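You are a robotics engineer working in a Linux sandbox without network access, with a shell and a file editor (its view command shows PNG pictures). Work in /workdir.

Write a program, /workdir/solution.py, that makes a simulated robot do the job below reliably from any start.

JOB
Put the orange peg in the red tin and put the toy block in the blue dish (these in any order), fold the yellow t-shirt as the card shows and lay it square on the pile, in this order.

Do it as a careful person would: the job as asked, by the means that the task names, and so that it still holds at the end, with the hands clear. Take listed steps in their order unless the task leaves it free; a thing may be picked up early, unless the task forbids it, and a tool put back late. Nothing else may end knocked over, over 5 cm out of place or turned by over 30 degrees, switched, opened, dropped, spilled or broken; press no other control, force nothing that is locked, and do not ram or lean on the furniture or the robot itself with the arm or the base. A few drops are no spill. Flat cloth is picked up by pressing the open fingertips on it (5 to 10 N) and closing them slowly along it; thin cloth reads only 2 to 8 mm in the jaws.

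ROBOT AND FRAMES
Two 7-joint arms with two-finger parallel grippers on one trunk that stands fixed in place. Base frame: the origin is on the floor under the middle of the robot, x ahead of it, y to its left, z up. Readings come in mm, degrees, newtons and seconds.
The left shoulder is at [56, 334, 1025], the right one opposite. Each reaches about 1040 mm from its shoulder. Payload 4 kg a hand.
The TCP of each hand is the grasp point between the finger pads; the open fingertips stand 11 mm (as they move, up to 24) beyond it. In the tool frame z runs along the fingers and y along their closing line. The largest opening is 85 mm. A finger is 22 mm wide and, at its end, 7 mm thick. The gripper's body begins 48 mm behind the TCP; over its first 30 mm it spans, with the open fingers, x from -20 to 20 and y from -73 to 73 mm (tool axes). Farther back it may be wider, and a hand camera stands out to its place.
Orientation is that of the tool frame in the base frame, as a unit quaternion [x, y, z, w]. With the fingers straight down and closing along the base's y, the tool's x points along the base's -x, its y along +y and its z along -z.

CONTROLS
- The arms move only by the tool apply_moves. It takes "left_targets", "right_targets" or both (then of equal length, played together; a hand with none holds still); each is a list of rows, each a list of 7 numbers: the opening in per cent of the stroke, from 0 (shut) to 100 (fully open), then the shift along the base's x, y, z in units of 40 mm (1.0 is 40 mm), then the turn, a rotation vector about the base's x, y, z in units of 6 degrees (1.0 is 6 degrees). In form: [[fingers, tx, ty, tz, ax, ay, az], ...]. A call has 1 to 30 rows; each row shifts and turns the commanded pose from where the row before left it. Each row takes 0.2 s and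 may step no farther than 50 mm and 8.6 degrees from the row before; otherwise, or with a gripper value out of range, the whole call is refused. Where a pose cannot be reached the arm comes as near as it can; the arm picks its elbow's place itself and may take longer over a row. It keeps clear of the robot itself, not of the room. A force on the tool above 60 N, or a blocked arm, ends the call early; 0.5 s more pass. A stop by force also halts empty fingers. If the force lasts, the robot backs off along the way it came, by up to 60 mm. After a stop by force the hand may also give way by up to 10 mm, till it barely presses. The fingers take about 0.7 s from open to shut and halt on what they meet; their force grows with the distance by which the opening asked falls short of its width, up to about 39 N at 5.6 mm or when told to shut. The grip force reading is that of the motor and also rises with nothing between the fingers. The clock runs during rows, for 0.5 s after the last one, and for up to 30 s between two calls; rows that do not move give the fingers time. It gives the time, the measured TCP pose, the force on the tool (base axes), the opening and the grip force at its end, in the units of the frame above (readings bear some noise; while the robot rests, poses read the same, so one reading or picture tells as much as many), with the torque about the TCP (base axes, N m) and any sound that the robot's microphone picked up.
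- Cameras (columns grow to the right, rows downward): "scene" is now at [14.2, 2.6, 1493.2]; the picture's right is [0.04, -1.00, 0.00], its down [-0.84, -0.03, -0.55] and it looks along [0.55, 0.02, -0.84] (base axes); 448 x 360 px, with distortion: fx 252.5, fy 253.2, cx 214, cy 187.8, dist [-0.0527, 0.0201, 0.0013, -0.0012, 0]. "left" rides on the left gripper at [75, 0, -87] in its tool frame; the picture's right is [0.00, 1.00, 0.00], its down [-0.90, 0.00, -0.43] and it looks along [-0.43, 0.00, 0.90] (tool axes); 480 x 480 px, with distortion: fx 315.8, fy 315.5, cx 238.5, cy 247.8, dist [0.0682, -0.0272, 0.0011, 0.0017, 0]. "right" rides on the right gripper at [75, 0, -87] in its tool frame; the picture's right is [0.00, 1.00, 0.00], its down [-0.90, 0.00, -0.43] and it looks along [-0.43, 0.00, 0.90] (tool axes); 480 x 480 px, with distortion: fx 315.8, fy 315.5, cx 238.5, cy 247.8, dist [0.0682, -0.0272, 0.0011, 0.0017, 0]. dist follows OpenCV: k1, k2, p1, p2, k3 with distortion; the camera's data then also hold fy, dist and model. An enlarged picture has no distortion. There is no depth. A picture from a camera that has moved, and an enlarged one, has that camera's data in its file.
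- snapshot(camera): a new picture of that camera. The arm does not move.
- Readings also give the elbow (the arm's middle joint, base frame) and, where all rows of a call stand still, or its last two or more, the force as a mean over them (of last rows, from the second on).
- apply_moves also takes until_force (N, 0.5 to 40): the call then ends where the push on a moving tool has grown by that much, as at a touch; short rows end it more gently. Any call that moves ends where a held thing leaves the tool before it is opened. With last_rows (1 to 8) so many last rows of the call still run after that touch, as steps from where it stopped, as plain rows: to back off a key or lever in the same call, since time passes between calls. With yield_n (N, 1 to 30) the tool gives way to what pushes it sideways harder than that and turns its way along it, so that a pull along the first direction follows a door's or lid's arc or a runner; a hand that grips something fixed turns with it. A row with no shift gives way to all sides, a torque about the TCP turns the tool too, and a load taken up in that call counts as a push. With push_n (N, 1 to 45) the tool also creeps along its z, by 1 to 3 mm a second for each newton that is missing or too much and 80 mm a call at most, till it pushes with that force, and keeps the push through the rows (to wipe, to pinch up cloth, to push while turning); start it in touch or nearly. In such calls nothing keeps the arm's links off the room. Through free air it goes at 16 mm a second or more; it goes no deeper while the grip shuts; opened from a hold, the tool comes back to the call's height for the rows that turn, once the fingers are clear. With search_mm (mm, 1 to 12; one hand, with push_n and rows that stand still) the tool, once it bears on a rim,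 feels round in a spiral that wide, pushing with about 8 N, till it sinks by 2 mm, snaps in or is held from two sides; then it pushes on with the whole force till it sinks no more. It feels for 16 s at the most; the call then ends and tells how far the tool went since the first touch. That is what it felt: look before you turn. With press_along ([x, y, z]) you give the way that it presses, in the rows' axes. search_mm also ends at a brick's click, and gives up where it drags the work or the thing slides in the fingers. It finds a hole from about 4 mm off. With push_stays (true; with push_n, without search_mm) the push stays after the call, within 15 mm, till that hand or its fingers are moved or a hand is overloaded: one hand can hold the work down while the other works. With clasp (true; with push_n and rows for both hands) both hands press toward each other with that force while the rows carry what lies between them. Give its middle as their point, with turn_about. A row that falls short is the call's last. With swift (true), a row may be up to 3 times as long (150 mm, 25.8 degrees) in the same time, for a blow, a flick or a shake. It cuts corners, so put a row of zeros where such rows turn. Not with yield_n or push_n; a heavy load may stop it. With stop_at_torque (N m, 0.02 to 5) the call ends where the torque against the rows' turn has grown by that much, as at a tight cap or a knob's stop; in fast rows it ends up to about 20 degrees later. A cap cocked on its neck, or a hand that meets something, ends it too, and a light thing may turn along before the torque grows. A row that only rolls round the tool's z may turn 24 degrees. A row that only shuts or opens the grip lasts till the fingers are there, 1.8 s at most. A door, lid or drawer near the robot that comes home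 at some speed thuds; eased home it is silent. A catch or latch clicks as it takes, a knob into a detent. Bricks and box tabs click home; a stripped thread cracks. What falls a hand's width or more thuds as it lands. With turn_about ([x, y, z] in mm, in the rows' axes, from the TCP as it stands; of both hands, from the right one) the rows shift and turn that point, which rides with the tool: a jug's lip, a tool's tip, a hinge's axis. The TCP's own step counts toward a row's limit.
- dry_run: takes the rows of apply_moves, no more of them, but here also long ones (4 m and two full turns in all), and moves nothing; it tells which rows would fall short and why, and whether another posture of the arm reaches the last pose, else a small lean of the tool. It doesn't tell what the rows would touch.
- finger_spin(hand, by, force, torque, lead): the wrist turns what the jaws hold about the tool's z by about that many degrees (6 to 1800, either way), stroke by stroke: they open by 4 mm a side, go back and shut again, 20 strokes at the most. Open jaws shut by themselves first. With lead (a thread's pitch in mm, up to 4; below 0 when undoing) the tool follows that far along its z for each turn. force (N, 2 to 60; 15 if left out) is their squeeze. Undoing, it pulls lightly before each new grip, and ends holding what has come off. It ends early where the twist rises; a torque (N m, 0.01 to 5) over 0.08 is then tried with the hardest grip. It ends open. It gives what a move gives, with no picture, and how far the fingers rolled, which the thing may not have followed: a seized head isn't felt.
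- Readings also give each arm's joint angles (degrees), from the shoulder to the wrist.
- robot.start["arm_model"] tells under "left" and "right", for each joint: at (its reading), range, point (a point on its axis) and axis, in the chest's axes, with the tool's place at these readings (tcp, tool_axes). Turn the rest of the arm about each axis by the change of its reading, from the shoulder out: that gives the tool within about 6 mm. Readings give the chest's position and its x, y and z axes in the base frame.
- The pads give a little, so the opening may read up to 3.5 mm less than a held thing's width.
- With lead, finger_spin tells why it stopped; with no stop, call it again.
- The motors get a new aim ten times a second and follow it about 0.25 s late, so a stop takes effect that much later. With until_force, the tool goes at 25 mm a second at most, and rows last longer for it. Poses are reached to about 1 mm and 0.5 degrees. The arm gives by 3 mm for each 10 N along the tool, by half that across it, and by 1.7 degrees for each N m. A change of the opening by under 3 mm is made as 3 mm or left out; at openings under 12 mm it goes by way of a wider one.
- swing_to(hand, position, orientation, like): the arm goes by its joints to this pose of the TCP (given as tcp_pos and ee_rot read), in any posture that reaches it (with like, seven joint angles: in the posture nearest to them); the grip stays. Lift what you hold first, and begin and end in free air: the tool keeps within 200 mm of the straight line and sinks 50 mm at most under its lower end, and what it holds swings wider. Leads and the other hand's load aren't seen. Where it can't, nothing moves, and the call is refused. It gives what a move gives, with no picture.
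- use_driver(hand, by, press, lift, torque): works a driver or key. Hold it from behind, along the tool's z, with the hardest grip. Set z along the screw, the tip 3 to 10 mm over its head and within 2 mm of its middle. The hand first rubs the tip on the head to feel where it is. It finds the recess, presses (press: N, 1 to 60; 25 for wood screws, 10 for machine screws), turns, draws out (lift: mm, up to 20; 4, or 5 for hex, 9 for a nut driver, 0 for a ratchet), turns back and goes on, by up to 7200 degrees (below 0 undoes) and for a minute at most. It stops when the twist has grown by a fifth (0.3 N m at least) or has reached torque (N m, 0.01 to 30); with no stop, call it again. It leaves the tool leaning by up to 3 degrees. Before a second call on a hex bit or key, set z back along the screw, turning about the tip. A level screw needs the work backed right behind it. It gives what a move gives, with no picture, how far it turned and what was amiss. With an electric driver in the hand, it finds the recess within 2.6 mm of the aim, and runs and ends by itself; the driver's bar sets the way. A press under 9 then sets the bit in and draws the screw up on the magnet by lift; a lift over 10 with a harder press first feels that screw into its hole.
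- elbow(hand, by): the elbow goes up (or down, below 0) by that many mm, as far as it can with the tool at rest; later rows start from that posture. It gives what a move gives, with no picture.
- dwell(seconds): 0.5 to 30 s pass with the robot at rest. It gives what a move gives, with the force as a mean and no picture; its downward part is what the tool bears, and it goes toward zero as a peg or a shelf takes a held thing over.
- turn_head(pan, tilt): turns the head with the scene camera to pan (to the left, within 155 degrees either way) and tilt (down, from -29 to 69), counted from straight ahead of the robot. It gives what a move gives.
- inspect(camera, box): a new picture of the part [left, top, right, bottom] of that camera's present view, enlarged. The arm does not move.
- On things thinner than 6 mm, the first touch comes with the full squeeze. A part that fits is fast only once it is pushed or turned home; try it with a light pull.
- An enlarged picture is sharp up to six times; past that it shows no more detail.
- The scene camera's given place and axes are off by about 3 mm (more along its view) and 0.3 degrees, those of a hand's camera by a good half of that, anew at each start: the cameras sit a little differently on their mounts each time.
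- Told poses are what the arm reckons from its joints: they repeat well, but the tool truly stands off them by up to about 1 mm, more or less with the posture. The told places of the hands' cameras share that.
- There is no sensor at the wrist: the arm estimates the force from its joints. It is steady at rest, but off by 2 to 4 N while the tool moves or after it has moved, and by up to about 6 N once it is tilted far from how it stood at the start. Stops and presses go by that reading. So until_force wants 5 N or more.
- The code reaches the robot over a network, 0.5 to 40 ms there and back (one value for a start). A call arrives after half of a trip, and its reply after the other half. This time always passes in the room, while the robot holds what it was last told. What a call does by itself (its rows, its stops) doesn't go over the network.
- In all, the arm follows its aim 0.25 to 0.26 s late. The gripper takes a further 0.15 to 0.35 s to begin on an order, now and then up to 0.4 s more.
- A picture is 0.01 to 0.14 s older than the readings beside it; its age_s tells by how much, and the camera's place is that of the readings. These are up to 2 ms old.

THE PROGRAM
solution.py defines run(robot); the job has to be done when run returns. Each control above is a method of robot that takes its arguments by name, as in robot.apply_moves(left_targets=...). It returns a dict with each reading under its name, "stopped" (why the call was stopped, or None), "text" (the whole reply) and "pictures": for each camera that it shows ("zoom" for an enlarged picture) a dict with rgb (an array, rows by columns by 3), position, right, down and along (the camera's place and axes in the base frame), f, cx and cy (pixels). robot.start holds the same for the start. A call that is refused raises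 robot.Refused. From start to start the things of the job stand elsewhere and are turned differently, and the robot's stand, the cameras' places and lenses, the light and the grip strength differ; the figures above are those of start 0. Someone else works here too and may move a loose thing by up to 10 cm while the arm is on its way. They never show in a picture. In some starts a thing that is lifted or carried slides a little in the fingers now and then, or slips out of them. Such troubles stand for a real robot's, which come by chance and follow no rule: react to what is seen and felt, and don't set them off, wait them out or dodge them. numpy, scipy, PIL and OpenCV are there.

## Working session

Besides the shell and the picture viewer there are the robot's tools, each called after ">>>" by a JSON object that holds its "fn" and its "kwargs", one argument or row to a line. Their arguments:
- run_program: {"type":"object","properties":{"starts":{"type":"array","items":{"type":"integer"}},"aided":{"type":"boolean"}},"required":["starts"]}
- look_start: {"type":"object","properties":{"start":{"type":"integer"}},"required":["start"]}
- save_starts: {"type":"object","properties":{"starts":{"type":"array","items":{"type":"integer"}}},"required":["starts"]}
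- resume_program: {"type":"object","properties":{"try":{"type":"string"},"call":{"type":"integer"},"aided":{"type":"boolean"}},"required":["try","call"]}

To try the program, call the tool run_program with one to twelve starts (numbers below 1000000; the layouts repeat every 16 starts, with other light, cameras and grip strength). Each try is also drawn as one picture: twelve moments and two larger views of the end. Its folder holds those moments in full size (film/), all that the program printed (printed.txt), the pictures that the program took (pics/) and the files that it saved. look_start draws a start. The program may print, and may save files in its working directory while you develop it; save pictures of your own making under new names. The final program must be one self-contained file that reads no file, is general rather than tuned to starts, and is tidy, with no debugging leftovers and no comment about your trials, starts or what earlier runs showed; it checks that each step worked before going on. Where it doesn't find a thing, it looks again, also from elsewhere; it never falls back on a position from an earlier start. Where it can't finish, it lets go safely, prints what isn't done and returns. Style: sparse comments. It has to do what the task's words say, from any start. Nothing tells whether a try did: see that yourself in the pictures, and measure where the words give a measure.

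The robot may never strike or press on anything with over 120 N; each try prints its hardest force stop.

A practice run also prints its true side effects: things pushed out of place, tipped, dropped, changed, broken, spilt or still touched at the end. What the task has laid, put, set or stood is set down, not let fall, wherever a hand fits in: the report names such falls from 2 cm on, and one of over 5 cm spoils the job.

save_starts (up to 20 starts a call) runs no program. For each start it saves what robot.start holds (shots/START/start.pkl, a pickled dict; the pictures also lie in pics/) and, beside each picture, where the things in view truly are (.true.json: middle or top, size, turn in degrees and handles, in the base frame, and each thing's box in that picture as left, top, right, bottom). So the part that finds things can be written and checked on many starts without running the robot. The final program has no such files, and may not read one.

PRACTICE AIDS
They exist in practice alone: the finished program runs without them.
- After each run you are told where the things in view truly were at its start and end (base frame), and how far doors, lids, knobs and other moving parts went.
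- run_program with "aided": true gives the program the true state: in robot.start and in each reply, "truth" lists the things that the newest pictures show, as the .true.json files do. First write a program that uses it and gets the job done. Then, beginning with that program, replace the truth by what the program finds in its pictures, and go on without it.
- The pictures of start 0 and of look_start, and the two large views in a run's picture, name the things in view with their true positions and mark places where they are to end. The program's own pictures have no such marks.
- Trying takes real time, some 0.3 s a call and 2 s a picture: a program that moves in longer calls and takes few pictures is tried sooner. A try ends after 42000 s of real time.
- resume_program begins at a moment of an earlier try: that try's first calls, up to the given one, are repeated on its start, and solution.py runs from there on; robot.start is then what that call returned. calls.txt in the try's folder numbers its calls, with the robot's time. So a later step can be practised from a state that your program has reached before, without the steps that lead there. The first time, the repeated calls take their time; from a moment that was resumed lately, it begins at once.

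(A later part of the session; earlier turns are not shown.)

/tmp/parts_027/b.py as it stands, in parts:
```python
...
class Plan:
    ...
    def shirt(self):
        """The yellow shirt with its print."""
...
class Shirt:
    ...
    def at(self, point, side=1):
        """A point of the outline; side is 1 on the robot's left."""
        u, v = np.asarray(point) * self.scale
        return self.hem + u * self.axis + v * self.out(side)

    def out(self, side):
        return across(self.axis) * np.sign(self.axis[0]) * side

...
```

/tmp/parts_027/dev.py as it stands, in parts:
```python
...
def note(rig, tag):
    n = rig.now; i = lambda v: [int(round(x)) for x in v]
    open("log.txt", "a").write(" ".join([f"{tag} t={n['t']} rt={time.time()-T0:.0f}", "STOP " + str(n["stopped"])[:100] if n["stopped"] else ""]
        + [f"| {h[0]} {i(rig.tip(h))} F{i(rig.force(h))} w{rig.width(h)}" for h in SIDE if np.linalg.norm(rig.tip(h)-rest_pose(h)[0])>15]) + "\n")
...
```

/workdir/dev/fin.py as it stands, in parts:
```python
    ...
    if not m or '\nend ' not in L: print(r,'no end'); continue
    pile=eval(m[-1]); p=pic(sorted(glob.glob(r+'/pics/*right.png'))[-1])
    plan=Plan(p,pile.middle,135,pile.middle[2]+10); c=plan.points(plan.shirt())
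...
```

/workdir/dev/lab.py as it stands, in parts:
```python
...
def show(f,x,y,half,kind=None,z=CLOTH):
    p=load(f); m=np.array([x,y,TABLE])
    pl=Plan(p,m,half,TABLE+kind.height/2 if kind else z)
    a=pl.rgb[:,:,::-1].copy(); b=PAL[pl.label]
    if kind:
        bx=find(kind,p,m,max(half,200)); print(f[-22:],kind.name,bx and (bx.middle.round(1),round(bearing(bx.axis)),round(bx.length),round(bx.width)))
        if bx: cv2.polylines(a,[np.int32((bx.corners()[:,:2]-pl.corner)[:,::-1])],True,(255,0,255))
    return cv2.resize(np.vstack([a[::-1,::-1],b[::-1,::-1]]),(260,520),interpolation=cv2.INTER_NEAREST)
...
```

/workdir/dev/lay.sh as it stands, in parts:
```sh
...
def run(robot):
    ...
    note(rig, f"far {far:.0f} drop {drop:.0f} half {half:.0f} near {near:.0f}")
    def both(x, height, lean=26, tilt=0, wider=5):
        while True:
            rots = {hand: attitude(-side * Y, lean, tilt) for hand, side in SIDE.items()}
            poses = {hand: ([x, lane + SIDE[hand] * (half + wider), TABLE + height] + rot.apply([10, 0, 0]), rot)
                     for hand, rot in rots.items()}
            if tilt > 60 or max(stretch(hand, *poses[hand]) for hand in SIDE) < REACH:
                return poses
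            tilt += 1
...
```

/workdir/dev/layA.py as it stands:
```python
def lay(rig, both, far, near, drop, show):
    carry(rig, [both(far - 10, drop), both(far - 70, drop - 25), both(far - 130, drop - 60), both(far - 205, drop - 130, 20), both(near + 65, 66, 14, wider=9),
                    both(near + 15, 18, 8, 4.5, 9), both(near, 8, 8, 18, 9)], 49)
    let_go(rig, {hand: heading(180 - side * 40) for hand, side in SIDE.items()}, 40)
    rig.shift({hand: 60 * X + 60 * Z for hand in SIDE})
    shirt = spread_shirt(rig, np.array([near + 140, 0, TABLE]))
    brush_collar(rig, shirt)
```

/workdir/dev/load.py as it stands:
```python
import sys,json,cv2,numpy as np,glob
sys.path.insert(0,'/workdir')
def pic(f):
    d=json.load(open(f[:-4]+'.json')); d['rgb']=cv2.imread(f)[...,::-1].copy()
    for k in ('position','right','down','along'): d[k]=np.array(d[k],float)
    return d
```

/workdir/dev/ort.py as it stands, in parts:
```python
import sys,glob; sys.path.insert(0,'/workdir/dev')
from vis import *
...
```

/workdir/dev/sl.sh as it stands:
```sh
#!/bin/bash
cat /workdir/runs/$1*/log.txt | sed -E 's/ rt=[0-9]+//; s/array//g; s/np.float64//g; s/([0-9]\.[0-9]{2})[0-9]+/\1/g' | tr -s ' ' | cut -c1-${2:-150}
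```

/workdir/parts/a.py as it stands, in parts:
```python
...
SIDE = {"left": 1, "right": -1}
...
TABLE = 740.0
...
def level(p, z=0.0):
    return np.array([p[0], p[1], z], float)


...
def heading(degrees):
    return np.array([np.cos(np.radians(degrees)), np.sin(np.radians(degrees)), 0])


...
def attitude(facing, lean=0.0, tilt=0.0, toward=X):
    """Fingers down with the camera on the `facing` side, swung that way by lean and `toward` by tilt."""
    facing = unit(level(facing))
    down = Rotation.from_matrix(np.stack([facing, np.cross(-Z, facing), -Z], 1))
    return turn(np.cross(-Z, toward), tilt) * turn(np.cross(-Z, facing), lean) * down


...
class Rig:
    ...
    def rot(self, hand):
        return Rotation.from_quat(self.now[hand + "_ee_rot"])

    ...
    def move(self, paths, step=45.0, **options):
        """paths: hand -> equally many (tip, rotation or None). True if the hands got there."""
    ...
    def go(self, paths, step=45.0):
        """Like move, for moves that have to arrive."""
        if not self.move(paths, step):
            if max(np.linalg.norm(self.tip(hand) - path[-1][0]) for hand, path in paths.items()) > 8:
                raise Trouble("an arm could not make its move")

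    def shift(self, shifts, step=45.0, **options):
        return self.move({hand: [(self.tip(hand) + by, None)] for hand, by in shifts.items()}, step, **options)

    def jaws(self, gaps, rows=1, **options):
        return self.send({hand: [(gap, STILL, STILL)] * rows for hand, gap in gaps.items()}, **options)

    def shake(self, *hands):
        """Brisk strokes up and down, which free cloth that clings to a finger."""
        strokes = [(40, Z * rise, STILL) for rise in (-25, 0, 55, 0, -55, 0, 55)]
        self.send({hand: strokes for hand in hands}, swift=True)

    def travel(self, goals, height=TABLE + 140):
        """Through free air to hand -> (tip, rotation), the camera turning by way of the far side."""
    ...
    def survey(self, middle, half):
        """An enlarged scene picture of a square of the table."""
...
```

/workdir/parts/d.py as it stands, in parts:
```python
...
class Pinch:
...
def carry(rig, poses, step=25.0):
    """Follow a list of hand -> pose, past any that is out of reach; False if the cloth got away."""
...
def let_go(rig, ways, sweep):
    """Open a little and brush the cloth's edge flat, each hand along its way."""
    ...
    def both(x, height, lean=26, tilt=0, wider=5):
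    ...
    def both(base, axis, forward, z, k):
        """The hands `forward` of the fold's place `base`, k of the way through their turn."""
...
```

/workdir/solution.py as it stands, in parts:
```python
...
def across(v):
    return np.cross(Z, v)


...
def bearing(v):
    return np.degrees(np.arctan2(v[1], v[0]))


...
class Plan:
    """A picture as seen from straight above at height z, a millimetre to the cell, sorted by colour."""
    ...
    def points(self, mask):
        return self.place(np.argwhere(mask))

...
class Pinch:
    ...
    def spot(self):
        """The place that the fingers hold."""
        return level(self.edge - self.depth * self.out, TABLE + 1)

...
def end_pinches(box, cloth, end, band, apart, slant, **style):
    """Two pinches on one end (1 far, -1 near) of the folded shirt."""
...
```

View /tmp/a.png

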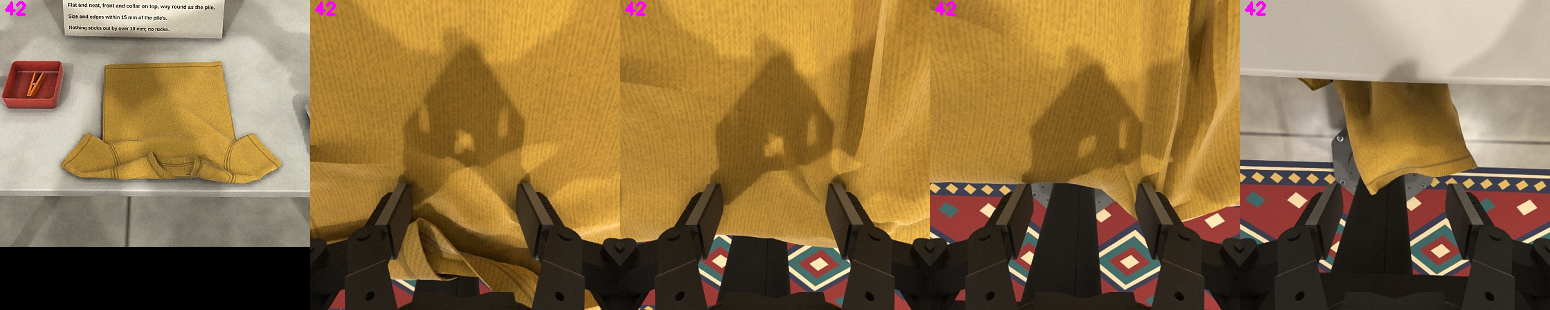

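```bash
cd /workdir && cat > dev/layv.sh <<'S'
#!/bin/bash
dev/lay.sh <<E
def lay(rig, both, far, near, drop, show):
    carry(rig, [both(far - 10, drop), both(far - 70, drop - 25), $1], ${2:-49})
    show("low")
    let_go(rig, {hand: heading(180 - side * 40) for hand, side in SIDE.items()}, 40)
    rig.shift({hand: 60 * X + 60 * Z for hand in SIDE})
E
S
chmod +x dev/layv.sh; dev/layv.sh 'both(far - 130, drop - 60), both(far - 205, drop - 130, 20, 10), both(near + 65, 66, 14, 25, 9), both(near + 15, 18, 8, 22, 9), both(near, 8, 8, 18, 9)'
```

```text
(no output)
```

>>> {"fn": "resume_program", "kwargs": {
  "try": "033_start42",
  "call": 76
}}

```text
start 42: the program ran to its end; ended at 115 s after 9 calls; force stops 0; side effects: none; picture: runs/037_start42/film.png
truly, at the start (base frame, mm): orange peg middle [478.0, 402.0, 748.0], turned 177.0 degrees; red tin top [655.0, 285.0, 744.0], turned -90.0 degrees; toy block middle [766.0, -326.0, 756.0], turned 104.0 degrees; blue dish top [695.0, -470.0, 744.0], turned -90.0 degrees; yellow t-shirt middle [639.0, -38.0, 742.0], its own corners (two of the hem, then the upper outer ends) [[437.0, 116.0, 742.0], [431.0, -185.0, 742.0], [735.0, -270.0, 743.0], [744.0, 190.0, 743.0]], the middle of its top edge [819.0, -42.0, 742.0], 100% lying open; folded green t-shirt middle [530.0, -430.0, 791.0], turned -90.0 degrees; folded cream t-shirt middle [532.0, -425.0, 770.0], turned -89.0 degrees; red tin middle [655.0, 285.0, 760.0], turned -90.0 degrees; folded blue t-shirt middle [527.0, -431.0, 750.0], turned -91.0 degrees; blue dish middle [695.0, -470.0, 750.0], turned -90.0 degrees; folding card middle [934.0, 31.0, 873.0], turned -91.0 degrees
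truly, at the end (base frame, mm): orange peg middle [658.0, 286.0, 752.0], turned 172.0 degrees; red tin top [655.0, 285.0, 744.0], turned -90.0 degrees; toy block middle [696.0, -471.0, 760.0], turned -12.0 degrees; blue dish top [695.0, -470.0, 744.0], turned -90.0 degrees; yellow t-shirt middle [542.0, -30.0, 743.0], its own corners (two of the hem, then the upper outer ends) [[737.0, 126.0, 742.0], [746.0, -169.0, 743.0], [442.0, -252.0, 747.0], [446.0, 187.0, 751.0]], the middle of its top edge [378.0, -37.0, 727.0], 99% lying open; folded green t-shirt middle [530.0, -430.0, 791.0], turned -90.0 degrees; folded cream t-shirt middle [532.0, -425.0, 770.0], turned -89.0 degrees; folded blue t-shirt middle [527.0, -431.0, 750.0], turned -91.0 degrees; blue dish middle [695.0, -470.0, 750.0], turned -90.0 degrees; red tin middle [655.0, 285.0, 760.0], turned -90.0 degrees
```

```bash
cd /workdir && dev/layv.sh 'both(far - 130, drop - 60), both(far - 205, drop - 130, 20), both(near + 65, 66, 14, 0, 0), both(near + 15, 18, 8, 12, -2), both(near+3, 10, 8, 18, -2), both(near, 8, 8, 18, 9)'
```

```text
(no output)
```

>>> {"fn": "resume_program", "kwargs": {
  "try": "033_start42",
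  "call": 76
}}

```text
start 42: the program ran to its end; ended at 117 s after 9 calls; force stops 0; side effects: none; picture: runs/038_start42/film.png
truly, at the start (base frame, mm): orange peg middle [478.0, 402.0, 748.0], turned 177.0 degrees; red tin top [655.0, 285.0, 744.0], turned -90.0 degrees; toy block middle [766.0, -326.0, 756.0], turned 104.0 degrees; blue dish top [695.0, -470.0, 744.0], turned -90.0 degrees; yellow t-shirt middle [639.0, -38.0, 742.0], its own corners (two of the hem, then the upper outer ends) [[437.0, 116.0, 742.0], [431.0, -185.0, 742.0], [735.0, -270.0, 743.0], [744.0, 190.0, 743.0]], the middle of its top edge [819.0, -42.0, 742.0], 100% lying open; folded green t-shirt middle [530.0, -430.0, 791.0], turned -90.0 degrees; folded cream t-shirt middle [532.0, -425.0, 770.0], turned -89.0 degrees; red tin middle [655.0, 285.0, 760.0], turned -90.0 degrees; folded blue t-shirt middle [527.0, -431.0, 750.0], turned -91.0 degrees; blue dish middle [695.0, -470.0, 750.0], turned -90.0 degrees; folding card middle [934.0, 31.0, 873.0], turned -91.0 degrees
truly, at the end (base frame, mm): orange peg middle [658.0, 286.0, 752.0], turned 172.0 degrees; red tin top [655.0, 285.0, 744.0], turned -90.0 degrees; toy block middle [696.0, -471.0, 760.0], turned -12.0 degrees; blue dish top [695.0, -470.0, 744.0], turned -90.0 degrees; yellow t-shirt middle [545.0, -30.0, 744.0], its own corners (two of the hem, then the upper outer ends) [[735.0, 128.0, 742.0], [745.0, -168.0, 743.0], [446.0, -253.0, 744.0], [449.0, 185.0, 754.0]], the middle of its top edge [465.0, -40.0, 751.0], 90% lying open; folded green t-shirt middle [530.0, -430.0, 791.0], turned -90.0 degrees; folded cream t-shirt middle [532.0, -425.0, 770.0], turned -89.0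 degrees; folded blue t-shirt middle [527.0, -431.0, 750.0], turned -91.0 degrees; blue dish middle [695.0, -470.0, 750.0], turned -90.0 degrees; red tin middle [655.0, 285.0, 760.0], turned -90.0 degrees
```

```bash
cd /workdir && dev/sl.sh 037 250 | tail -n +3;  dev/sl.sh 038 250 | tail -n +3; python3 dev/grid.py 037,038 zoom 0,1 4 330
```

```text
shirt Shirt(hem=([738.55, -22.63, 743. ]), axis=([-1. , -0.03, 0. ]), scale=([0.96, 0.97]), match=(0.97), face_up=np.False_) t=115.1 
shirt Shirt(hem=([736.99, -21.22, 743. ]), axis=([-1. , -0.03, 0. ]), scale=([0.9 , 0.97]), match=(0.89), face_up=np.False_) t=116.5 
```

View /tmp/a.png

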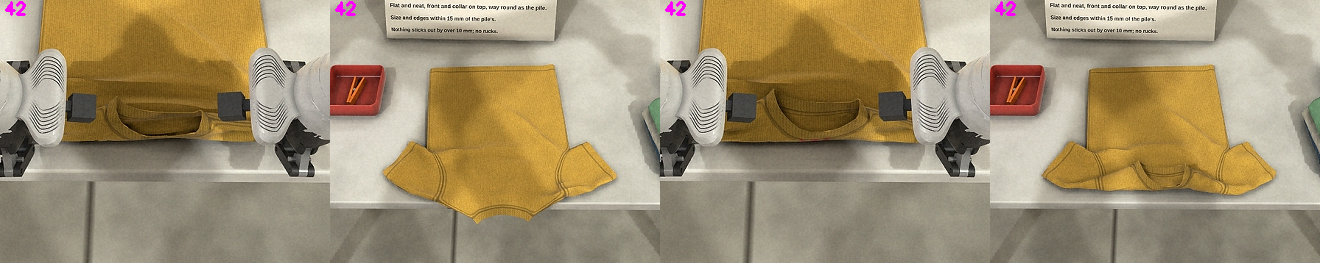

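```bash
cd /workdir && dev/layv.sh 'both(far - 130, drop - 60, 24, 15), both(far - 205, drop - 130, 20, 32), both(near + 65, 66, 12, 36, 9), both(near + 15, 18, 8, 25, 9), both(near, 8, 8, 20, 9)'
```

```text
(no output)
```

>>> {"fn": "resume_program", "kwargs": {
  "try": "033_start42",
  "call": 76
}}

```text
start 42: the program ran to its end; ended at 116 s after 9 calls; force stops 0; side effects: none; picture: runs/039_start42/film.png
truly, at the start (base frame, mm): orange peg middle [478.0, 402.0, 748.0], turned 177.0 degrees; red tin top [655.0, 285.0, 744.0], turned -90.0 degrees; toy block middle [766.0, -326.0, 756.0], turned 104.0 degrees; blue dish top [695.0, -470.0, 744.0], turned -90.0 degrees; yellow t-shirt middle [639.0, -38.0, 742.0], its own corners (two of the hem, then the upper outer ends) [[437.0, 116.0, 742.0], [431.0, -185.0, 742.0], [735.0, -270.0, 743.0], [744.0, 190.0, 743.0]], the middle of its top edge [819.0, -42.0, 742.0], 100% lying open; folded green t-shirt middle [530.0, -430.0, 791.0], turned -90.0 degrees; folded cream t-shirt middle [532.0, -425.0, 770.0], turned -89.0 degrees; red tin middle [655.0, 285.0, 760.0], turned -90.0 degrees; folded blue t-shirt middle [527.0, -431.0, 750.0], turned -91.0 degrees; blue dish middle [695.0, -470.0, 750.0], turned -90.0 degrees; folding card middle [934.0, 31.0, 873.0], turned -91.0 degrees
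truly, at the end (base frame, mm): orange peg middle [658.0, 286.0, 752.0], turned 172.0 degrees; red tin top [655.0, 285.0, 744.0], turned -90.0 degrees; toy block middle [696.0, -471.0, 760.0], turned -12.0 degrees; blue dish top [695.0, -470.0, 744.0], turned -90.0 degrees; yellow t-shirt middle [544.0, -29.0, 744.0], its own corners (two of the hem, then the upper outer ends) [[737.0, 127.0, 743.0], [745.0, -168.0, 742.0], [444.0, -251.0, 745.0], [447.0, 188.0, 752.0]], the middle of its top edge [432.0, -31.0, 771.0], 93% lying open; folded green t-shirt middle [530.0, -430.0, 791.0], turned -90.0 degrees; folded cream t-shirt middle [532.0, -425.0, 770.0], turned -89.0 degrees; folded blue t-shirt middle [527.0, -431.0, 750.0], turned -91.0 degrees; blue dish middle [695.0, -470.0, 750.0], turned -90.0 degrees; red tin middle [655.0, 285.0, 760.0], turned -90.0 degrees
```

```bash
cd /workdir && dev/layv.sh 'both(far - 130, drop - 75), both(far - 205, drop - 160, 20, 10, 9), both(near + 85, 50, 14, 25, 11), both(near + 45, 16, 8, 25, 11), both(near, 8, 8, 18, 9)'
```

```text
(no output)
```

>>> {"fn": "resume_program", "kwargs": {
  "try": "033_start42",
  "call": 76
}}

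```text
start 42: the program ran to its end; ended at 115 s after 9 calls; force stops 0; side effects: none; picture: runs/040_start42/film.png
truly, at the start (base frame, mm): orange peg middle [478.0, 402.0, 748.0], turned 177.0 degrees; red tin top [655.0, 285.0, 744.0], turned -90.0 degrees; toy block middle [766.0, -326.0, 756.0], turned 104.0 degrees; blue dish top [695.0, -470.0, 744.0], turned -90.0 degrees; yellow t-shirt middle [639.0, -38.0, 742.0], its own corners (two of the hem, then the upper outer ends) [[437.0, 116.0, 742.0], [431.0, -185.0, 742.0], [735.0, -270.0, 743.0], [744.0, 190.0, 743.0]], the middle of its top edge [819.0, -42.0, 742.0], 100% lying open; folded green t-shirt middle [530.0, -430.0, 791.0], turned -90.0 degrees; folded cream t-shirt middle [532.0, -425.0, 770.0], turned -89.0 degrees; red tin middle [655.0, 285.0, 760.0], turned -90.0 degrees; folded blue t-shirt middle [527.0, -431.0, 750.0], turned -91.0 degrees; blue dish middle [695.0, -470.0, 750.0], turned -90.0 degrees; folding card middle [934.0, 31.0, 873.0], turned -91.0 degrees
truly, at the end (base frame, mm): orange peg middle [658.0, 286.0, 752.0], turned 172.0 degrees; red tin top [655.0, 285.0, 744.0], turned -90.0 degrees; toy block middle [696.0, -471.0, 760.0], turned -12.0 degrees; blue dish top [695.0, -470.0, 744.0], turned -90.0 degrees; yellow t-shirt middle [544.0, -29.0, 745.0], its own corners (two of the hem, then the upper outer ends) [[733.0, 129.0, 743.0], [744.0, -166.0, 742.0], [442.0, -251.0, 747.0], [449.0, 183.0, 757.0]], the middle of its top edge [472.0, -38.0, 748.0], 89% lying open; folded green t-shirt middle [530.0, -430.0, 791.0], turned -90.0 degrees; folded cream t-shirt middle [532.0, -425.0, 770.0], turned -89.0 degrees; folded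 blue t-shirt middle [527.0, -431.0, 750.0], turned -91.0 degrees; blue dish middle [695.0, -470.0, 750.0], turned -90.0 degrees; red tin middle [655.0, 285.0, 760.0], turned -90.0 degrees
```

```bash
cd /workdir && dev/sl.sh 039 250 | tail -n +2;  dev/sl.sh 040 250 | tail -n +2; python3 dev/grid.py 039,040 zoom 0,1 4 330
```

```text
low t=105.5 | l [440, 118, 750] F[0, -3, 0] w3.4 | r [441, -159, 750] F[0, 3, 2] w2.7
shirt Shirt(hem=([737.37, -21.58, 743. ]), axis=([-1. , -0.02, 0. ]), scale=([0.91, 0.97]), match=(0.92), face_up=np.False_) t=115.9 
low t=105.2 | l [440, 117, 750] F[0, -4, 1] w3.0 | r [441, -159, 750] F[0, 2, 2] w2.7
shirt Shirt(hem=([735.57, -19.59, 743. ]), axis=([-1. , -0.04, 0. ]), scale=([0.87, 0.96]), match=(0.88), face_up=np.False_) t=114.8 
```

View /tmp/a.png

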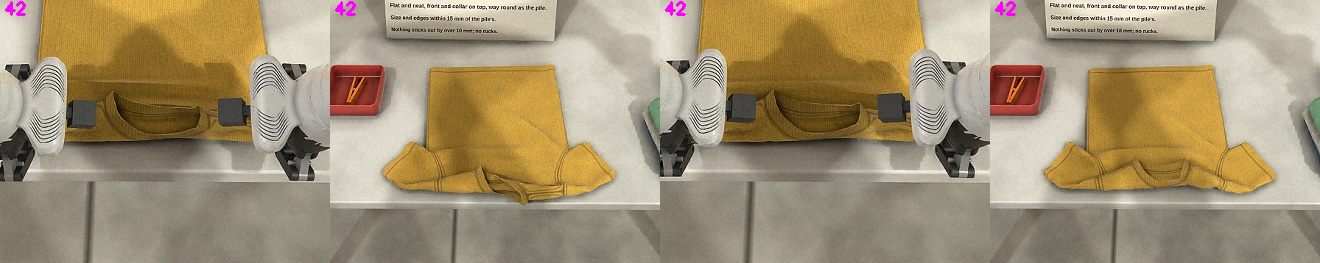

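```bash
cd /workdir && sed -i 's/def both(x, height, lean=26, tilt=0, wider=5):/def both(x, height, lean=26, tilt=0, wider=5, yaw=0):/; s/attitude(-side \* Y, lean, tilt)/attitude(heading(-side * (90 + yaw)), lean, tilt)/' dev/lay.sh && dev/layv.sh 'both(far - 130, drop - 60), both(far - 205, drop - 130, 20, 5), both(near + 65, 66, 14, 15, 9, 20), both(near + 15, 18, 8, 18, 9, 35), both(near, 8, 8, 18, 9, 35)'
```

```text
(no output)
```

>>> {"fn": "resume_program", "kwargs": {
  "try": "033_start42",
  "call": 76
}}

```text
start 42: the program ran to its end; ended at 116 s after 9 calls; force stops 0; side effects: none; picture: runs/041_start42/film.png
truly, at the start (base frame, mm): orange peg middle [478.0, 402.0, 748.0], turned 177.0 degrees; red tin top [655.0, 285.0, 744.0], turned -90.0 degrees; toy block middle [766.0, -326.0, 756.0], turned 104.0 degrees; blue dish top [695.0, -470.0, 744.0], turned -90.0 degrees; yellow t-shirt middle [639.0, -38.0, 742.0], its own corners (two of the hem, then the upper outer ends) [[437.0, 116.0, 742.0], [431.0, -185.0, 742.0], [735.0, -270.0, 743.0], [744.0, 190.0, 743.0]], the middle of its top edge [819.0, -42.0, 742.0], 100% lying open; folded green t-shirt middle [530.0, -430.0, 791.0], turned -90.0 degrees; folded cream t-shirt middle [532.0, -425.0, 770.0], turned -89.0 degrees; red tin middle [655.0, 285.0, 760.0], turned -90.0 degrees; folded blue t-shirt middle [527.0, -431.0, 750.0], turned -91.0 degrees; blue dish middle [695.0, -470.0, 750.0], turned -90.0 degrees; folding card middle [934.0, 31.0, 873.0], turned -91.0 degrees
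truly, at the end (base frame, mm): orange peg middle [658.0, 286.0, 752.0], turned 172.0 degrees; red tin top [655.0, 285.0, 744.0], turned -90.0 degrees; toy block middle [696.0, -471.0, 760.0], turned -12.0 degrees; blue dish top [695.0, -470.0, 744.0], turned -90.0 degrees; yellow t-shirt middle [544.0, -31.0, 743.0], its own corners (two of the hem, then the upper outer ends) [[739.0, 124.0, 742.0], [747.0, -170.0, 742.0], [447.0, -255.0, 748.0], [453.0, 187.0, 753.0]], the middle of its top edge [380.0, -37.0, 734.0], 98% lying open; folded green t-shirt middle [530.0, -430.0, 791.0], turned -90.0 degrees; folded cream t-shirt middle [532.0, -425.0, 770.0], turned -89.0 degrees; folded blue t-shirt middle [527.0, -431.0, 750.0], turned -91.0 degrees; blue dish middle [695.0, -470.0, 750.0], turned -90.0 degrees; red tin middle [655.0, 285.0, 760.0], turned -90.0 degrees
```

```bash
cd /workdir && dev/sl.sh 041 250 | tail -n +2; python3 dev/grid.py 041 zoom 0,1 2 330
```

```text
low t=104.8 | l [434, 119, 748] F[1, -2, 2] w3.4 | r [435, -161, 749] F[0, 4, 3] w2.7
shirt Shirt(hem=([740.47, -24.42, 743. ]), axis=([-1. , -0.02, 0. ]), scale=([0.94, 0.97]), match=(0.96), face_up=np.False_) t=116.2 
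```

View /tmp/a.png

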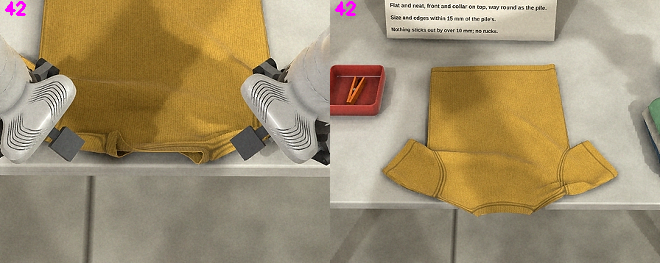

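```bash
cd /workdir && cat dev/layA.py - <<'E' | dev/lay.sh
def brush_collar(rig, shirt):
    """Sweep just over the shirt's back, which turns out a collar that has fallen on to it."""
    def both(along, height):
        return {hand: (level(shirt.hem + along * shirt.axis + 48 * shirt.out(side), TABLE + height) + rot.apply([11, 0, 0]), rot)
                for hand, side in SIDE.items() for rot in [attitude(-shirt.out(side), 36)]}
    rig.jaws({hand: 3 for hand in SIDE})
    rig.travel(both(215, 30))
    rig.go({hand: [pose] for hand, pose in both(220, 6.5).items()}, 12)
    for a in (270, 310, 350):
        rig.move({hand: [pose] for hand, pose in both(a, 6.5 + max(0, a - 270) / 10).items()}, 12)
        note(rig, "brush"); rig.survey(shirt.at((300, 0)), 150)
    rig.shift({hand: Z * 60 for hand in SIDE})
E
```

```text
(no output)
```

>>> {"fn": "resume_program", "kwargs": {
  "try": "033_start42",
  "call": 76
}}

```text
start 42: the program ran to its end; ended at 132 s after 20 calls; force stops 0; side effects: none; picture: runs/042_start42/film.png
truly, at the start (base frame, mm): orange peg middle [478.0, 402.0, 748.0], turned 177.0 degrees; red tin top [655.0, 285.0, 744.0], turned -90.0 degrees; toy block middle [766.0, -326.0, 756.0], turned 104.0 degrees; blue dish top [695.0, -470.0, 744.0], turned -90.0 degrees; yellow t-shirt middle [639.0, -38.0, 742.0], its own corners (two of the hem, then the upper outer ends) [[437.0, 116.0, 742.0], [431.0, -185.0, 742.0], [735.0, -270.0, 743.0], [744.0, 190.0, 743.0]], the middle of its top edge [819.0, -42.0, 742.0], 100% lying open; folded green t-shirt middle [530.0, -430.0, 791.0], turned -90.0 degrees; folded cream t-shirt middle [532.0, -425.0, 770.0], turned -89.0 degrees; red tin middle [655.0, 285.0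, 760.0], turned -90.0 degrees; folded blue t-shirt middle [527.0, -431.0, 750.0], turned -91.0 degrees; blue dish middle [695.0, -470.0, 750.0], turned -90.0 degrees; folding card middle [934.0, 31.0, 873.0], turned -91.0 degrees
truly, at the end (base frame, mm): orange peg middle [658.0, 286.0, 752.0], turned 172.0 degrees; red tin top [655.0, 285.0, 744.0], turned -90.0 degrees; toy block middle [696.0, -471.0, 760.0], turned -12.0 degrees; blue dish top [695.0, -470.0, 744.0], turned -90.0 degrees; yellow t-shirt middle [475.0, -38.0, 731.0], its own corners (two of the hem, then the upper outer ends) [[675.0, 76.0, 758.0], [654.0, -187.0, 753.0], [386.0, -250.0, 705.0], [386.0, 189.0, 739.0]], the middle of its top edge [384.0, -26.0, 638.0], 76% lying open; folded green t-shirt middle [530.0, -430.0, 791.0], turned -90.0 degrees; folded cream t-shirt middle [532.0, -425.0, 770.0], turned -89.0 degrees; folded blue t-shirt middle [527.0, -431.0, 750.0], turned -91.0 degrees; blue dish middle [695.0, -470.0, 750.0], turned -90.0 degrees; red tin middle [655.0, 285.0, 760.0], turned -90.0 degrees
```

```bash
cd /workdir && dev/sl.sh 042 250 | tail -n +2; python3 dev/grid.py 042 zoom 0,1,2,3,4 5 310
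```

```text
shirt Shirt(hem=([735.78, -19.83, 743. ]), axis=([-1. , -0.04, 0. ]), scale=([0.9 , 0.96]), match=(0.89), face_up=np.False_) t=116.2 
brush t=124.8 | l [464, 9, 754] F[0, -1, 1] w2.7 | r [467, -69, 753] F[1, 2, 2] w3.4
brush t=126.1 | l [425, 8, 757] F[-1, -1, 0] w2.7 | r [427, -70, 757] F[0, 2, 1] w3.4
brush t=127.5 | l [384, 7, 761] F[0, -1, 0] w2.7 | r [387, -71, 761] F[-1, 1, 2] w3.4
shirt Shirt(hem=([659.15, -53.11, 743. ]), axis=([-1. , 0.08, 0. ]), scale=([0.86, 0.94]), match=(0.91), face_up=np.False_) t=132.4 
```

View /tmp/a.png

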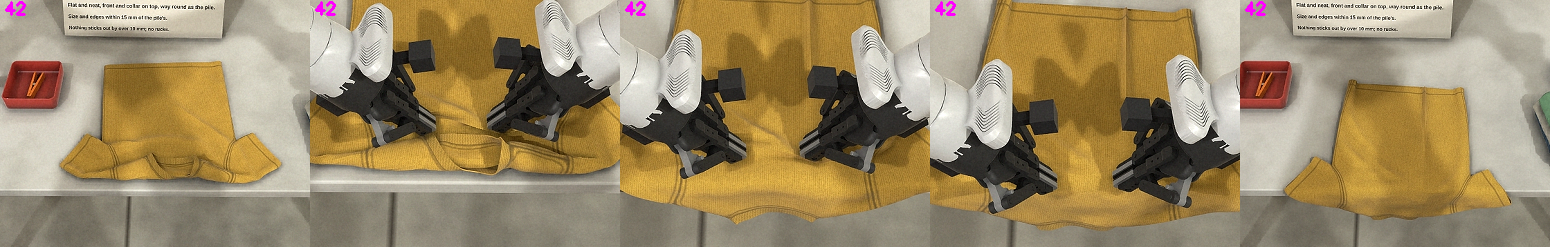

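```bash
cd /workdir && cat > dev/brush.py <<'E'
def brush_collar(rig, shirt):
    """A short sweep just over the shirt's back, to turn out a collar that has fallen on to it."""
    paths = {}
    for hand, side in SIDE.items():
        rot = attitude(-shirt.out(side), 36)
        line = level(shirt.hem, TABLE) + 48 * shirt.out(side) + rot.apply([11, 0, 0])
        paths[hand] = [(line + along * shirt.axis + height * Z, rot)
                       for along, height in ((215, 30), (220, 7), (272, 7), (295, 25), (330, 45))]
    rig.jaws({hand: 0.5 for hand in SIDE})
    rig.travel({hand: path[0] for hand, path in paths.items()})
    rig.go(paths, 12)
    rig.shake(*SIDE)
E
cat dev/layA.py dev/brush.py | dev/lay.sh
```

```text
(no output)
```

>>> {"fn": "resume_program", "kwargs": {
  "try": "033_start42",
  "call": 76
}}

```text
start 42: the program ran to its end; ended at 132 s after 14 calls; force stops 0; side effects: none; picture: runs/043_start42/film.png
truly, at the start (base frame, mm): orange peg middle [478.0, 402.0, 748.0], turned 177.0 degrees; red tin top [655.0, 285.0, 744.0], turned -90.0 degrees; toy block middle [766.0, -326.0, 756.0], turned 104.0 degrees; blue dish top [695.0, -470.0, 744.0], turned -90.0 degrees; yellow t-shirt middle [639.0, -38.0, 742.0], its own corners (two of the hem, then the upper outer ends) [[437.0, 116.0, 742.0], [431.0, -185.0, 742.0], [735.0, -270.0, 743.0], [744.0, 190.0, 743.0]], the middle of its top edge [819.0, -42.0, 742.0], 100% lying open; folded green t-shirt middle [530.0, -430.0, 791.0], turned -90.0 degrees; folded cream t-shirt middle [532.0, -425.0, 770.0], turned -89.0 degrees; red tin middle [655.0, 285.0, 760.0], turned -90.0 degrees; folded blue t-shirt middle [527.0, -431.0, 750.0], turned -91.0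 degrees; blue dish middle [695.0, -470.0, 750.0], turned -90.0 degrees; folding card middle [934.0, 31.0, 873.0], turned -91.0 degrees
truly, at the end (base frame, mm): orange peg middle [658.0, 286.0, 752.0], turned 172.0 degrees; red tin top [655.0, 285.0, 744.0], turned -90.0 degrees; toy block middle [696.0, -471.0, 760.0], turned -12.0 degrees; blue dish top [695.0, -470.0, 744.0], turned -90.0 degrees; yellow t-shirt middle [535.0, -29.0, 743.0], its own corners (two of the hem, then the upper outer ends) [[725.0, 121.0, 753.0], [738.0, -163.0, 751.0], [442.0, -253.0, 746.0], [442.0, 186.0, 753.0]], the middle of its top edge [380.0, -38.0, 724.0], 96% lying open; folded green t-shirt middle [530.0, -430.0, 791.0], turned -90.0 degrees; folded cream t-shirt middle [532.0, -425.0, 770.0], turned -89.0 degrees; folded blue t-shirt middle [527.0, -431.0, 750.0], turned -91.0 degrees; blue dish middle [695.0, -470.0, 750.0], turned -90.0 degrees; red tin middle [655.0, 285.0, 760.0], turned -90.0 degrees
```

```bash
cd /workdir && dev/sl.sh 043 250 | tail -n +2; python3 dev/grid.py 043 zoom 0,1 2 310; cp /tmp/a.png /tmp/b.png; ls runs/033_start35/pics/*.png | xargs -n1 basename | tail -12 | tr '\n' ' '; dev/sl.sh 033_start35 | tail -14;  python3 dev/grid.py 033_start35,033_start31 '_[rz]' -9,-7,-4,-3,-2 5 310
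```

```text
shirt Shirt(hem=([735.87, -20.46, 743. ]), axis=([-1. , -0.03, 0. ]), scale=([0.9 , 0.96]), match=(0.89), face_up=np.False_) t=116.5 
shirt Shirt(hem=([726.1 , -20.54, 743. ]), axis=([-1. , -0.03, 0. ]), scale=([0.93, 0.99]), match=(0.96), face_up=np.False_) t=132.1 
186_zoom.png 188_right.png 200_left.png 201_right.png 208_right.png 211_zoom.png 213_right.png 215_right.png 225_zoom.png 227_zoom.png 234_zoom.png 236_right.png side 82 90 t=239.0 
strip Box(middle=([619.27, 19.35, 746. ]), axis=([1. , 0.03, 0. ]), length=399.68, width=176.77) t=243.2 | r [613, -66, 918] F[0, -1, 0] w40.0
down t=253.7 | l [814, 93, 747] F[4, -1, 2] w35.2 | r [817, -36, 748] F[-1, -1, 4] w35.2
shut t=255.6 | l [801, 86, 748] F[5, 1, 5] w1.9 | r [803, -30, 750] F[3, -2, 6] w1.9
over 5 t=263.5 | l [534, 78, 768] F[2, 1, 0] w1.9 | r [539, -38, 768] F[0, -1, 0] w1.9
bundle Box(middle=([592.43, 21.93, 748. ]), axis=([1. , 0.04, 0. ]), length=219.20, width=196.79) t=275.0 | r [575, -74, 919] F[0, 0, 0] w40.0
pile Box(middle=([ 578.87, -333.53, 803.7 ]), axis=([1. , 0.01, 0. ]), length=199.53, width=182.31) t=283.1 | r [480, -394, 938] F[1, 1, 0] w40.0
down t=293.3 | l [505, 56, 749] F[1, 1, 7] w72.0 | r [508, -21, 749] F[-1, -1, 7] w71.5
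shut t=295.9 | l [542, 56, 750] F[2, 0, 4] w17.2 | r [546, -17, 750] F[1, 0, 5] w4.0
behind 0 t=299.2 | l [563, 58, 826] F[3, 0, -2] w7.9 | r [566, -17, 825] F[0, 0, 0] w3.1
hang t=305.3 | l [472, -296, 991] F[2, -1, -2] w7.9 | r [472, -374, 993] F[1, 1, 0] w3.1
laid t=308.8 | l [623, -294, 825] F[2, -1, -2] w7.9 | r [625, -374, 824] F[0, 2, 0] w3.1
look t=320.4 
end 21 t=323.8 | r [579, -423, 918] F[-1, -1, 0] w40.4
```

View /tmp/b.png

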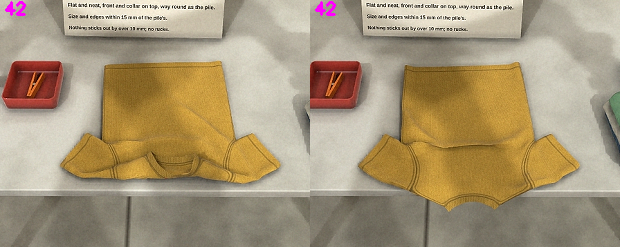

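View /tmp/a.png

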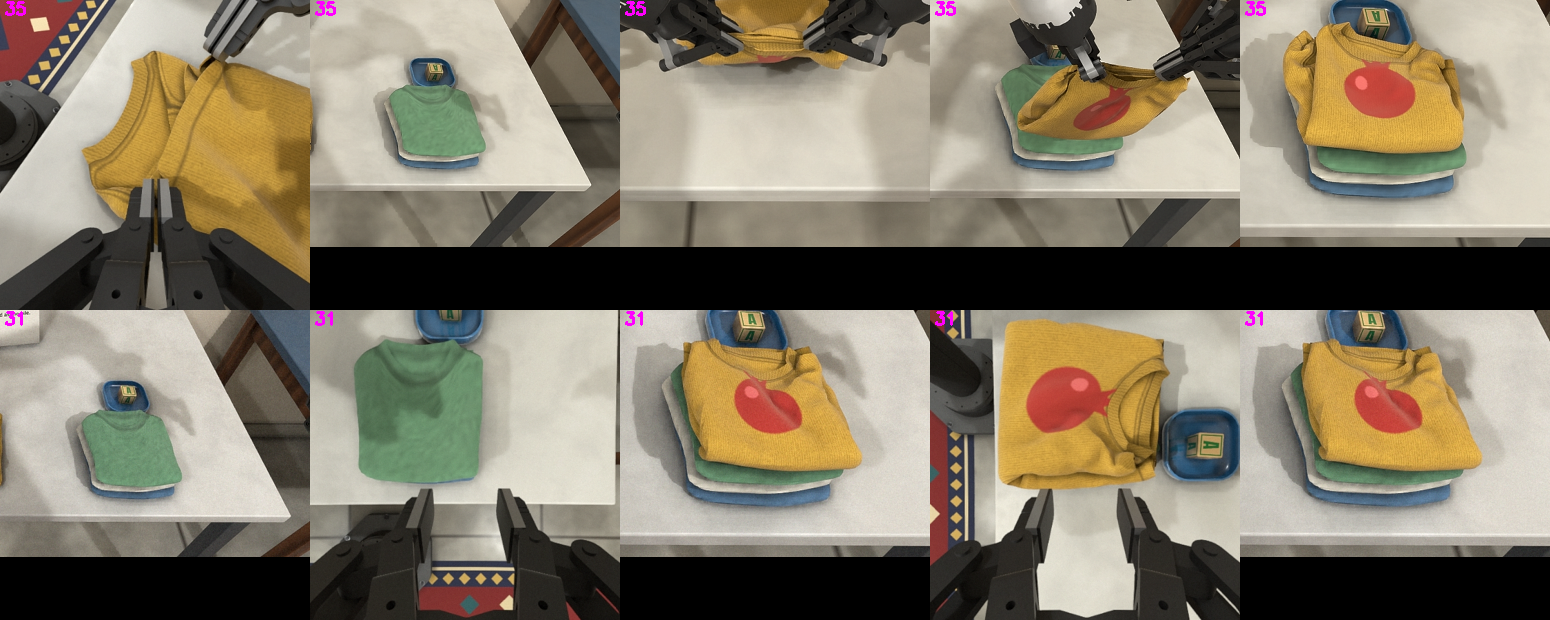

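```bash
cd /workdir && cat > dev/tab.py <<'E'
import re,sys,glob
for k in sys.argv[1].split(','):
  for f in sorted(glob.glob(f'/workdir/runs/{k}*/log.txt')):
    L=open(f).read()
    try:
        sh=re.findall(r'^shut.*w([0-9.]+) .*w([0-9.]+)',L,re.M)[-1]; la=re.findall(r'^laid.*w([0-9.]+) .*w([0-9.]+)',L,re.M)[-1]
        print(f.split('start')[1][:-8],'v'+L[8],'x'.join(re.findall(r'^bundle.*length=(\d+).*width=(\d+)',L,re.M)[-1]),*sh,'>',*la,'end',*re.findall(r'^end (\d+)',L,re.M),end=' | ')
    except Exception as e: print(f,e)
E
python3 dev/tab.py 027,033; python3 - <<'E'
import sys,re; sys.path[:0]=['/workdir/dev','/workdir']
from load import *
from solution import *
from numpy import array
ims=[]
for r in sorted(glob.glob('/workdir/runs/033*')):
    L=open(r+'/log.txt').read(); b=eval(re.findall(r'^bundle (Box\(.*\)) t=',L,re.M)[-1])
    p=pic(sorted(glob.glob(r+'/pics/*right.png'))[-5 if 'stroke' in L else -4])
    plan=Plan(p,b.middle,125,748); im=np.ascontiguousarray(plan.rgb[...,::-1]); im=cv2.convertScaleAbs(im,alpha=min(2,225/max(1,np.percentile(im[...,2],97))))
    ps=end_pinches(b,plan.points(plan.shirt()),-1,5,92,3,lean=36,depth=np.clip(2*b.length-354,54,62))
    for q in ps.values():
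        s=q.spot()[:2]-plan.corner; cv2.line(im,(int(s[1]-11),int(s[0])),(int(s[1]+11),int(s[0])),(255,0,0),1)
    im=cv2.resize(im[::-1,::-1],(260,260),interpolation=cv2.INTER_CUBIC); cv2.putText(im,r.split('start')[-1],(4,14),0,0.55,(255,0,255),2); ims.append(im)
cv2.imwrite('/tmp/a.png',np.vstack([np.hstack(ims[i:i+6]) for i in range(0,len(ims),6)]))
E
```

```text
18 v1 218x182 10.1 8.0 > 7.6 6.3 end 8 | 19 v0 210x187 6.3 8.8 > 4.9 7.3 end 14 | 20 v0 215x179 6.5 4.7 > 6.5 4.7 end 19 | 21 v1 214x173 8.1 6.8 > 7.6 5.9 end 11 | 22 v1 212x174 8.1 7.8 > 7.1 6.5 end 17 | 23 v0 216x177 6.0 6.8 > 5.2 6.4 end 7 | 24 v0 201x173 4.9 6.3 > 2.8 4.9 end 8 | 25 v0 206x195 5.0 4.7 > 4.7 4.7 end 17 | 26 v0 211x184 6.0 11.6 > 5.2 4.0 end 22 | 27 v1 206x186 7.0 8.2 > 6.2 6.6 end 12 | 28 v1 208x174 9.1 7.7 > 8.3 7.2 end 39 | 29 v0 215x172 8.0 8.0 > 7.7 6.6 end 19 | 30 v0 210x175 7.8 8.5 > 6.7 6.7 end 20 | 31 v0 211x185 9.2 7.2 > 8.1 6.4 end 9 | 32 v0 215x190 6.0 7.6 > 4.0 6.8 end 15 | 34 v0 203x180 7.6 5.6 > 7.2 4.3 end 15 | 35 v0 219x196 17.2 4.0 > 7.9 3.1 end 21 | 36 v0 208x182 15.6 6.8 > 7.5 6.5 end 7 | 37 v0 200x199 7.7 6.8 > 7.3 5.3 end 23 | 38 v0 210x186 7.5 7.2 > 6.8 6.0 end 9 | 39 v0 217x187 7.2 6.8 > 5.9 5.9 end 10 | 40 v0 213x175 8.4 6.8 > 7.9 6.4 end 16 | 42 v0 173x185 11.0 9.9 > 10.3 9.1 end 32 | 44 v0 204x188 7.2 6.7 > 6.1 5.5 end 13 | 
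```

View /tmp/a.png

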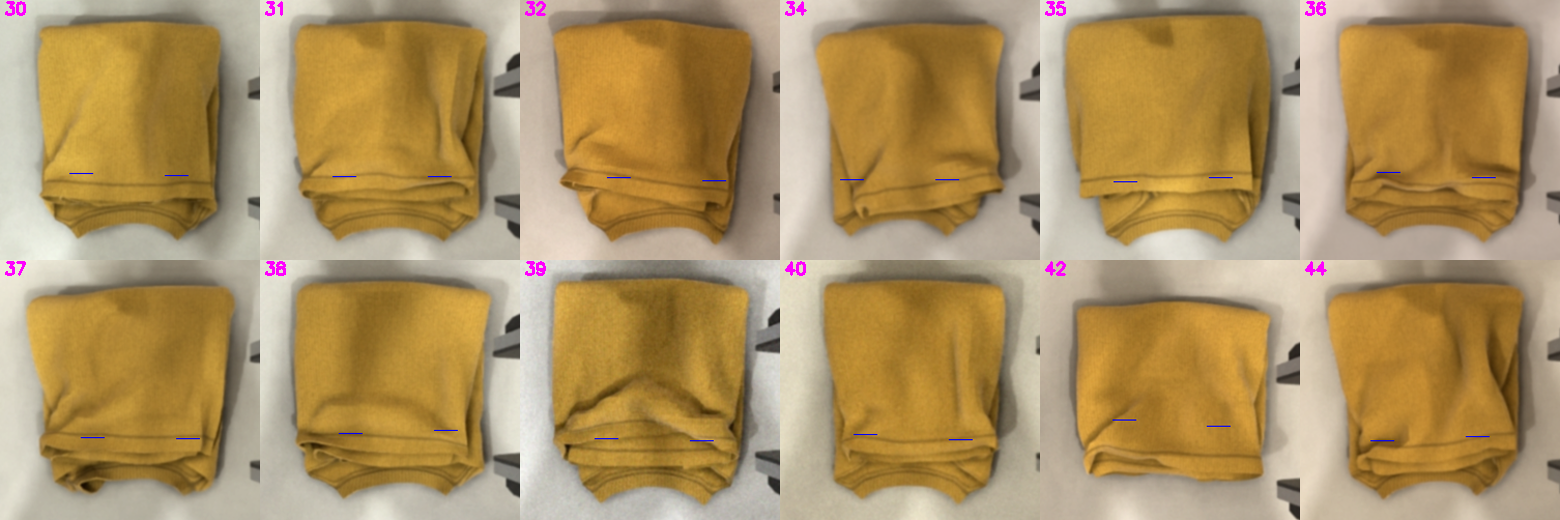

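```bash
cd /workdir && python3 - <<'E'
import sys,re; sys.path[:0]=['/workdir/dev','/workdir']
from load import *
from solution import *
from numpy import array
ims=[]
for r in sorted(glob.glob('/workdir/runs/033*')):
    L=open(r+'/log.txt').read(); b=eval(re.findall(r'^strip (Box\(.*\)) t=',L,re.M)[-1]); bb=eval(re.findall(r'^bundle (Box\(.*\)) t=',L,re.M)[-1])
    sh=eval(re.findall(r'^shirt (Shirt\(.*\)) t=',L,re.M)[-1])
    fs=sorted(glob.glob(r+'/pics/*right.png')); k=-5 if 'stroke' in L else -4
    plan=Plan(pic(fs[k-2]),b.middle,215,746); im=np.ascontiguousarray(plan.rgb[...,::-1]); im=cv2.convertScaleAbs(im,alpha=min(2,225/max(1,np.percentile(im[...,2],97))))
    A=np.stack([b.axis,across(b.axis)],1); own=(plan.points(plan.shirt())-b.middle)@A
    def cw(own,u): v=own[abs(own[:,0]-u)<12,1]; return '%3.0f/%3.0f'%((v.min()+v.max())/2,np.ptp(v))
    p2=Plan(pic(fs[k]),bb.middle,150,748); o2=(p2.points(p2.shirt())-b.middle)@A; u0,u1=o2[:,0].min(),o2[:,0].max()
    ps=end_pinches(bb,p2.points(p2.shirt()),-1,5,92,3,lean=36,depth=60); col=(np.mean([q.spot() for q in ps.values()],0)-b.middle)@A[:,1]
    print(r[-2:],'strip hem,mid,sh',*[cw(own,u) for u in (b.length/2-25,10,-b.length/2+65)],'axis',round(bearing(b.axis)),round(bearing(-sh.axis)),'neck %.0f'%((sh.at((390,0))-b.middle)@A[:,1]),'| bundle fold,sh',cw(o2,u1-20),cw(o2,u0+55),'collar %.0f'%col)
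    cs,_=cv2.findContours(np.uint8(Plan(pic(fs[k]),b.middle,215,748).shirt()),0,1); cv2.drawContours(im,cs,-1,(255,0,0),1)
    im=cv2.resize(im[::-1,::-1][:,105:-105],(130,254),interpolation=cv2.INTER_AREA); cv2.putText(im,r.split('start')[-1],(4,14),0,0.55,(255,0,255),2); ims.append(im)
cv2.imwrite('/tmp/a.png',np.hstack(ims))
E
```

```text
30 strip hem,mid,sh   1/153  -1/166   1/167 axis -1 0 neck -4 | bundle fold,sh   7/174   6/168 collar 7
31 strip hem,mid,sh  -0/166  -2/176   2/171 axis 0 -1 neck 7 | bundle fold,sh   0/184   2/173 collar 0
32 strip hem,mid,sh  -0/154  -1/170  -0/152 axis -2 -1 neck -9 | bundle fold,sh   3/190   2/169 collar -15
34 strip hem,mid,sh  -1/150  -0/167   8/150 axis 3 -2 neck 21 | bundle fold,sh   9/181   8/164 collar 26
35 strip hem,mid,sh   3/155  -2/174  -5/157 axis 2 2 neck 5 | bundle fold,sh   4/192   3/177 collar 2
36 strip hem,mid,sh  -3/159  -0/172  -0/170 axis -2 -1 neck -4 | bundle fold,sh   4/182  -1/168 collar -4
37 strip hem,mid,sh   6/157  -1/181  -1/173 axis 1 2 neck -1 | bundle fold,sh   5/199   7/176 collar -2
38 strip hem,mid,sh   7/156  -1/170   1/170 axis -2 -1 neck 1 | bundle fold,sh   6/187   3/182 collar -3
39 strip hem,mid,sh  -2/175  -2/175  -9/161 axis -1 -1 neck 1 | bundle fold,sh   2/186   3/180 collar -2
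40 strip hem,mid,sh   0/150   0/163  -3/154 axis 1 0 neck 6 | bundle fold,sh   9/174   8/157 collar 12
42 strip hem,mid,sh   2/173   0/178   2/173 axis 2 2 neck -5 | bundle fold,sh  -2/185   3/182 collar 3
44 strip hem,mid,sh  -1/151  -1/174  -2/164 axis 3 0 neck 10 | bundle fold,sh   2/189   1/164 collar 5
```

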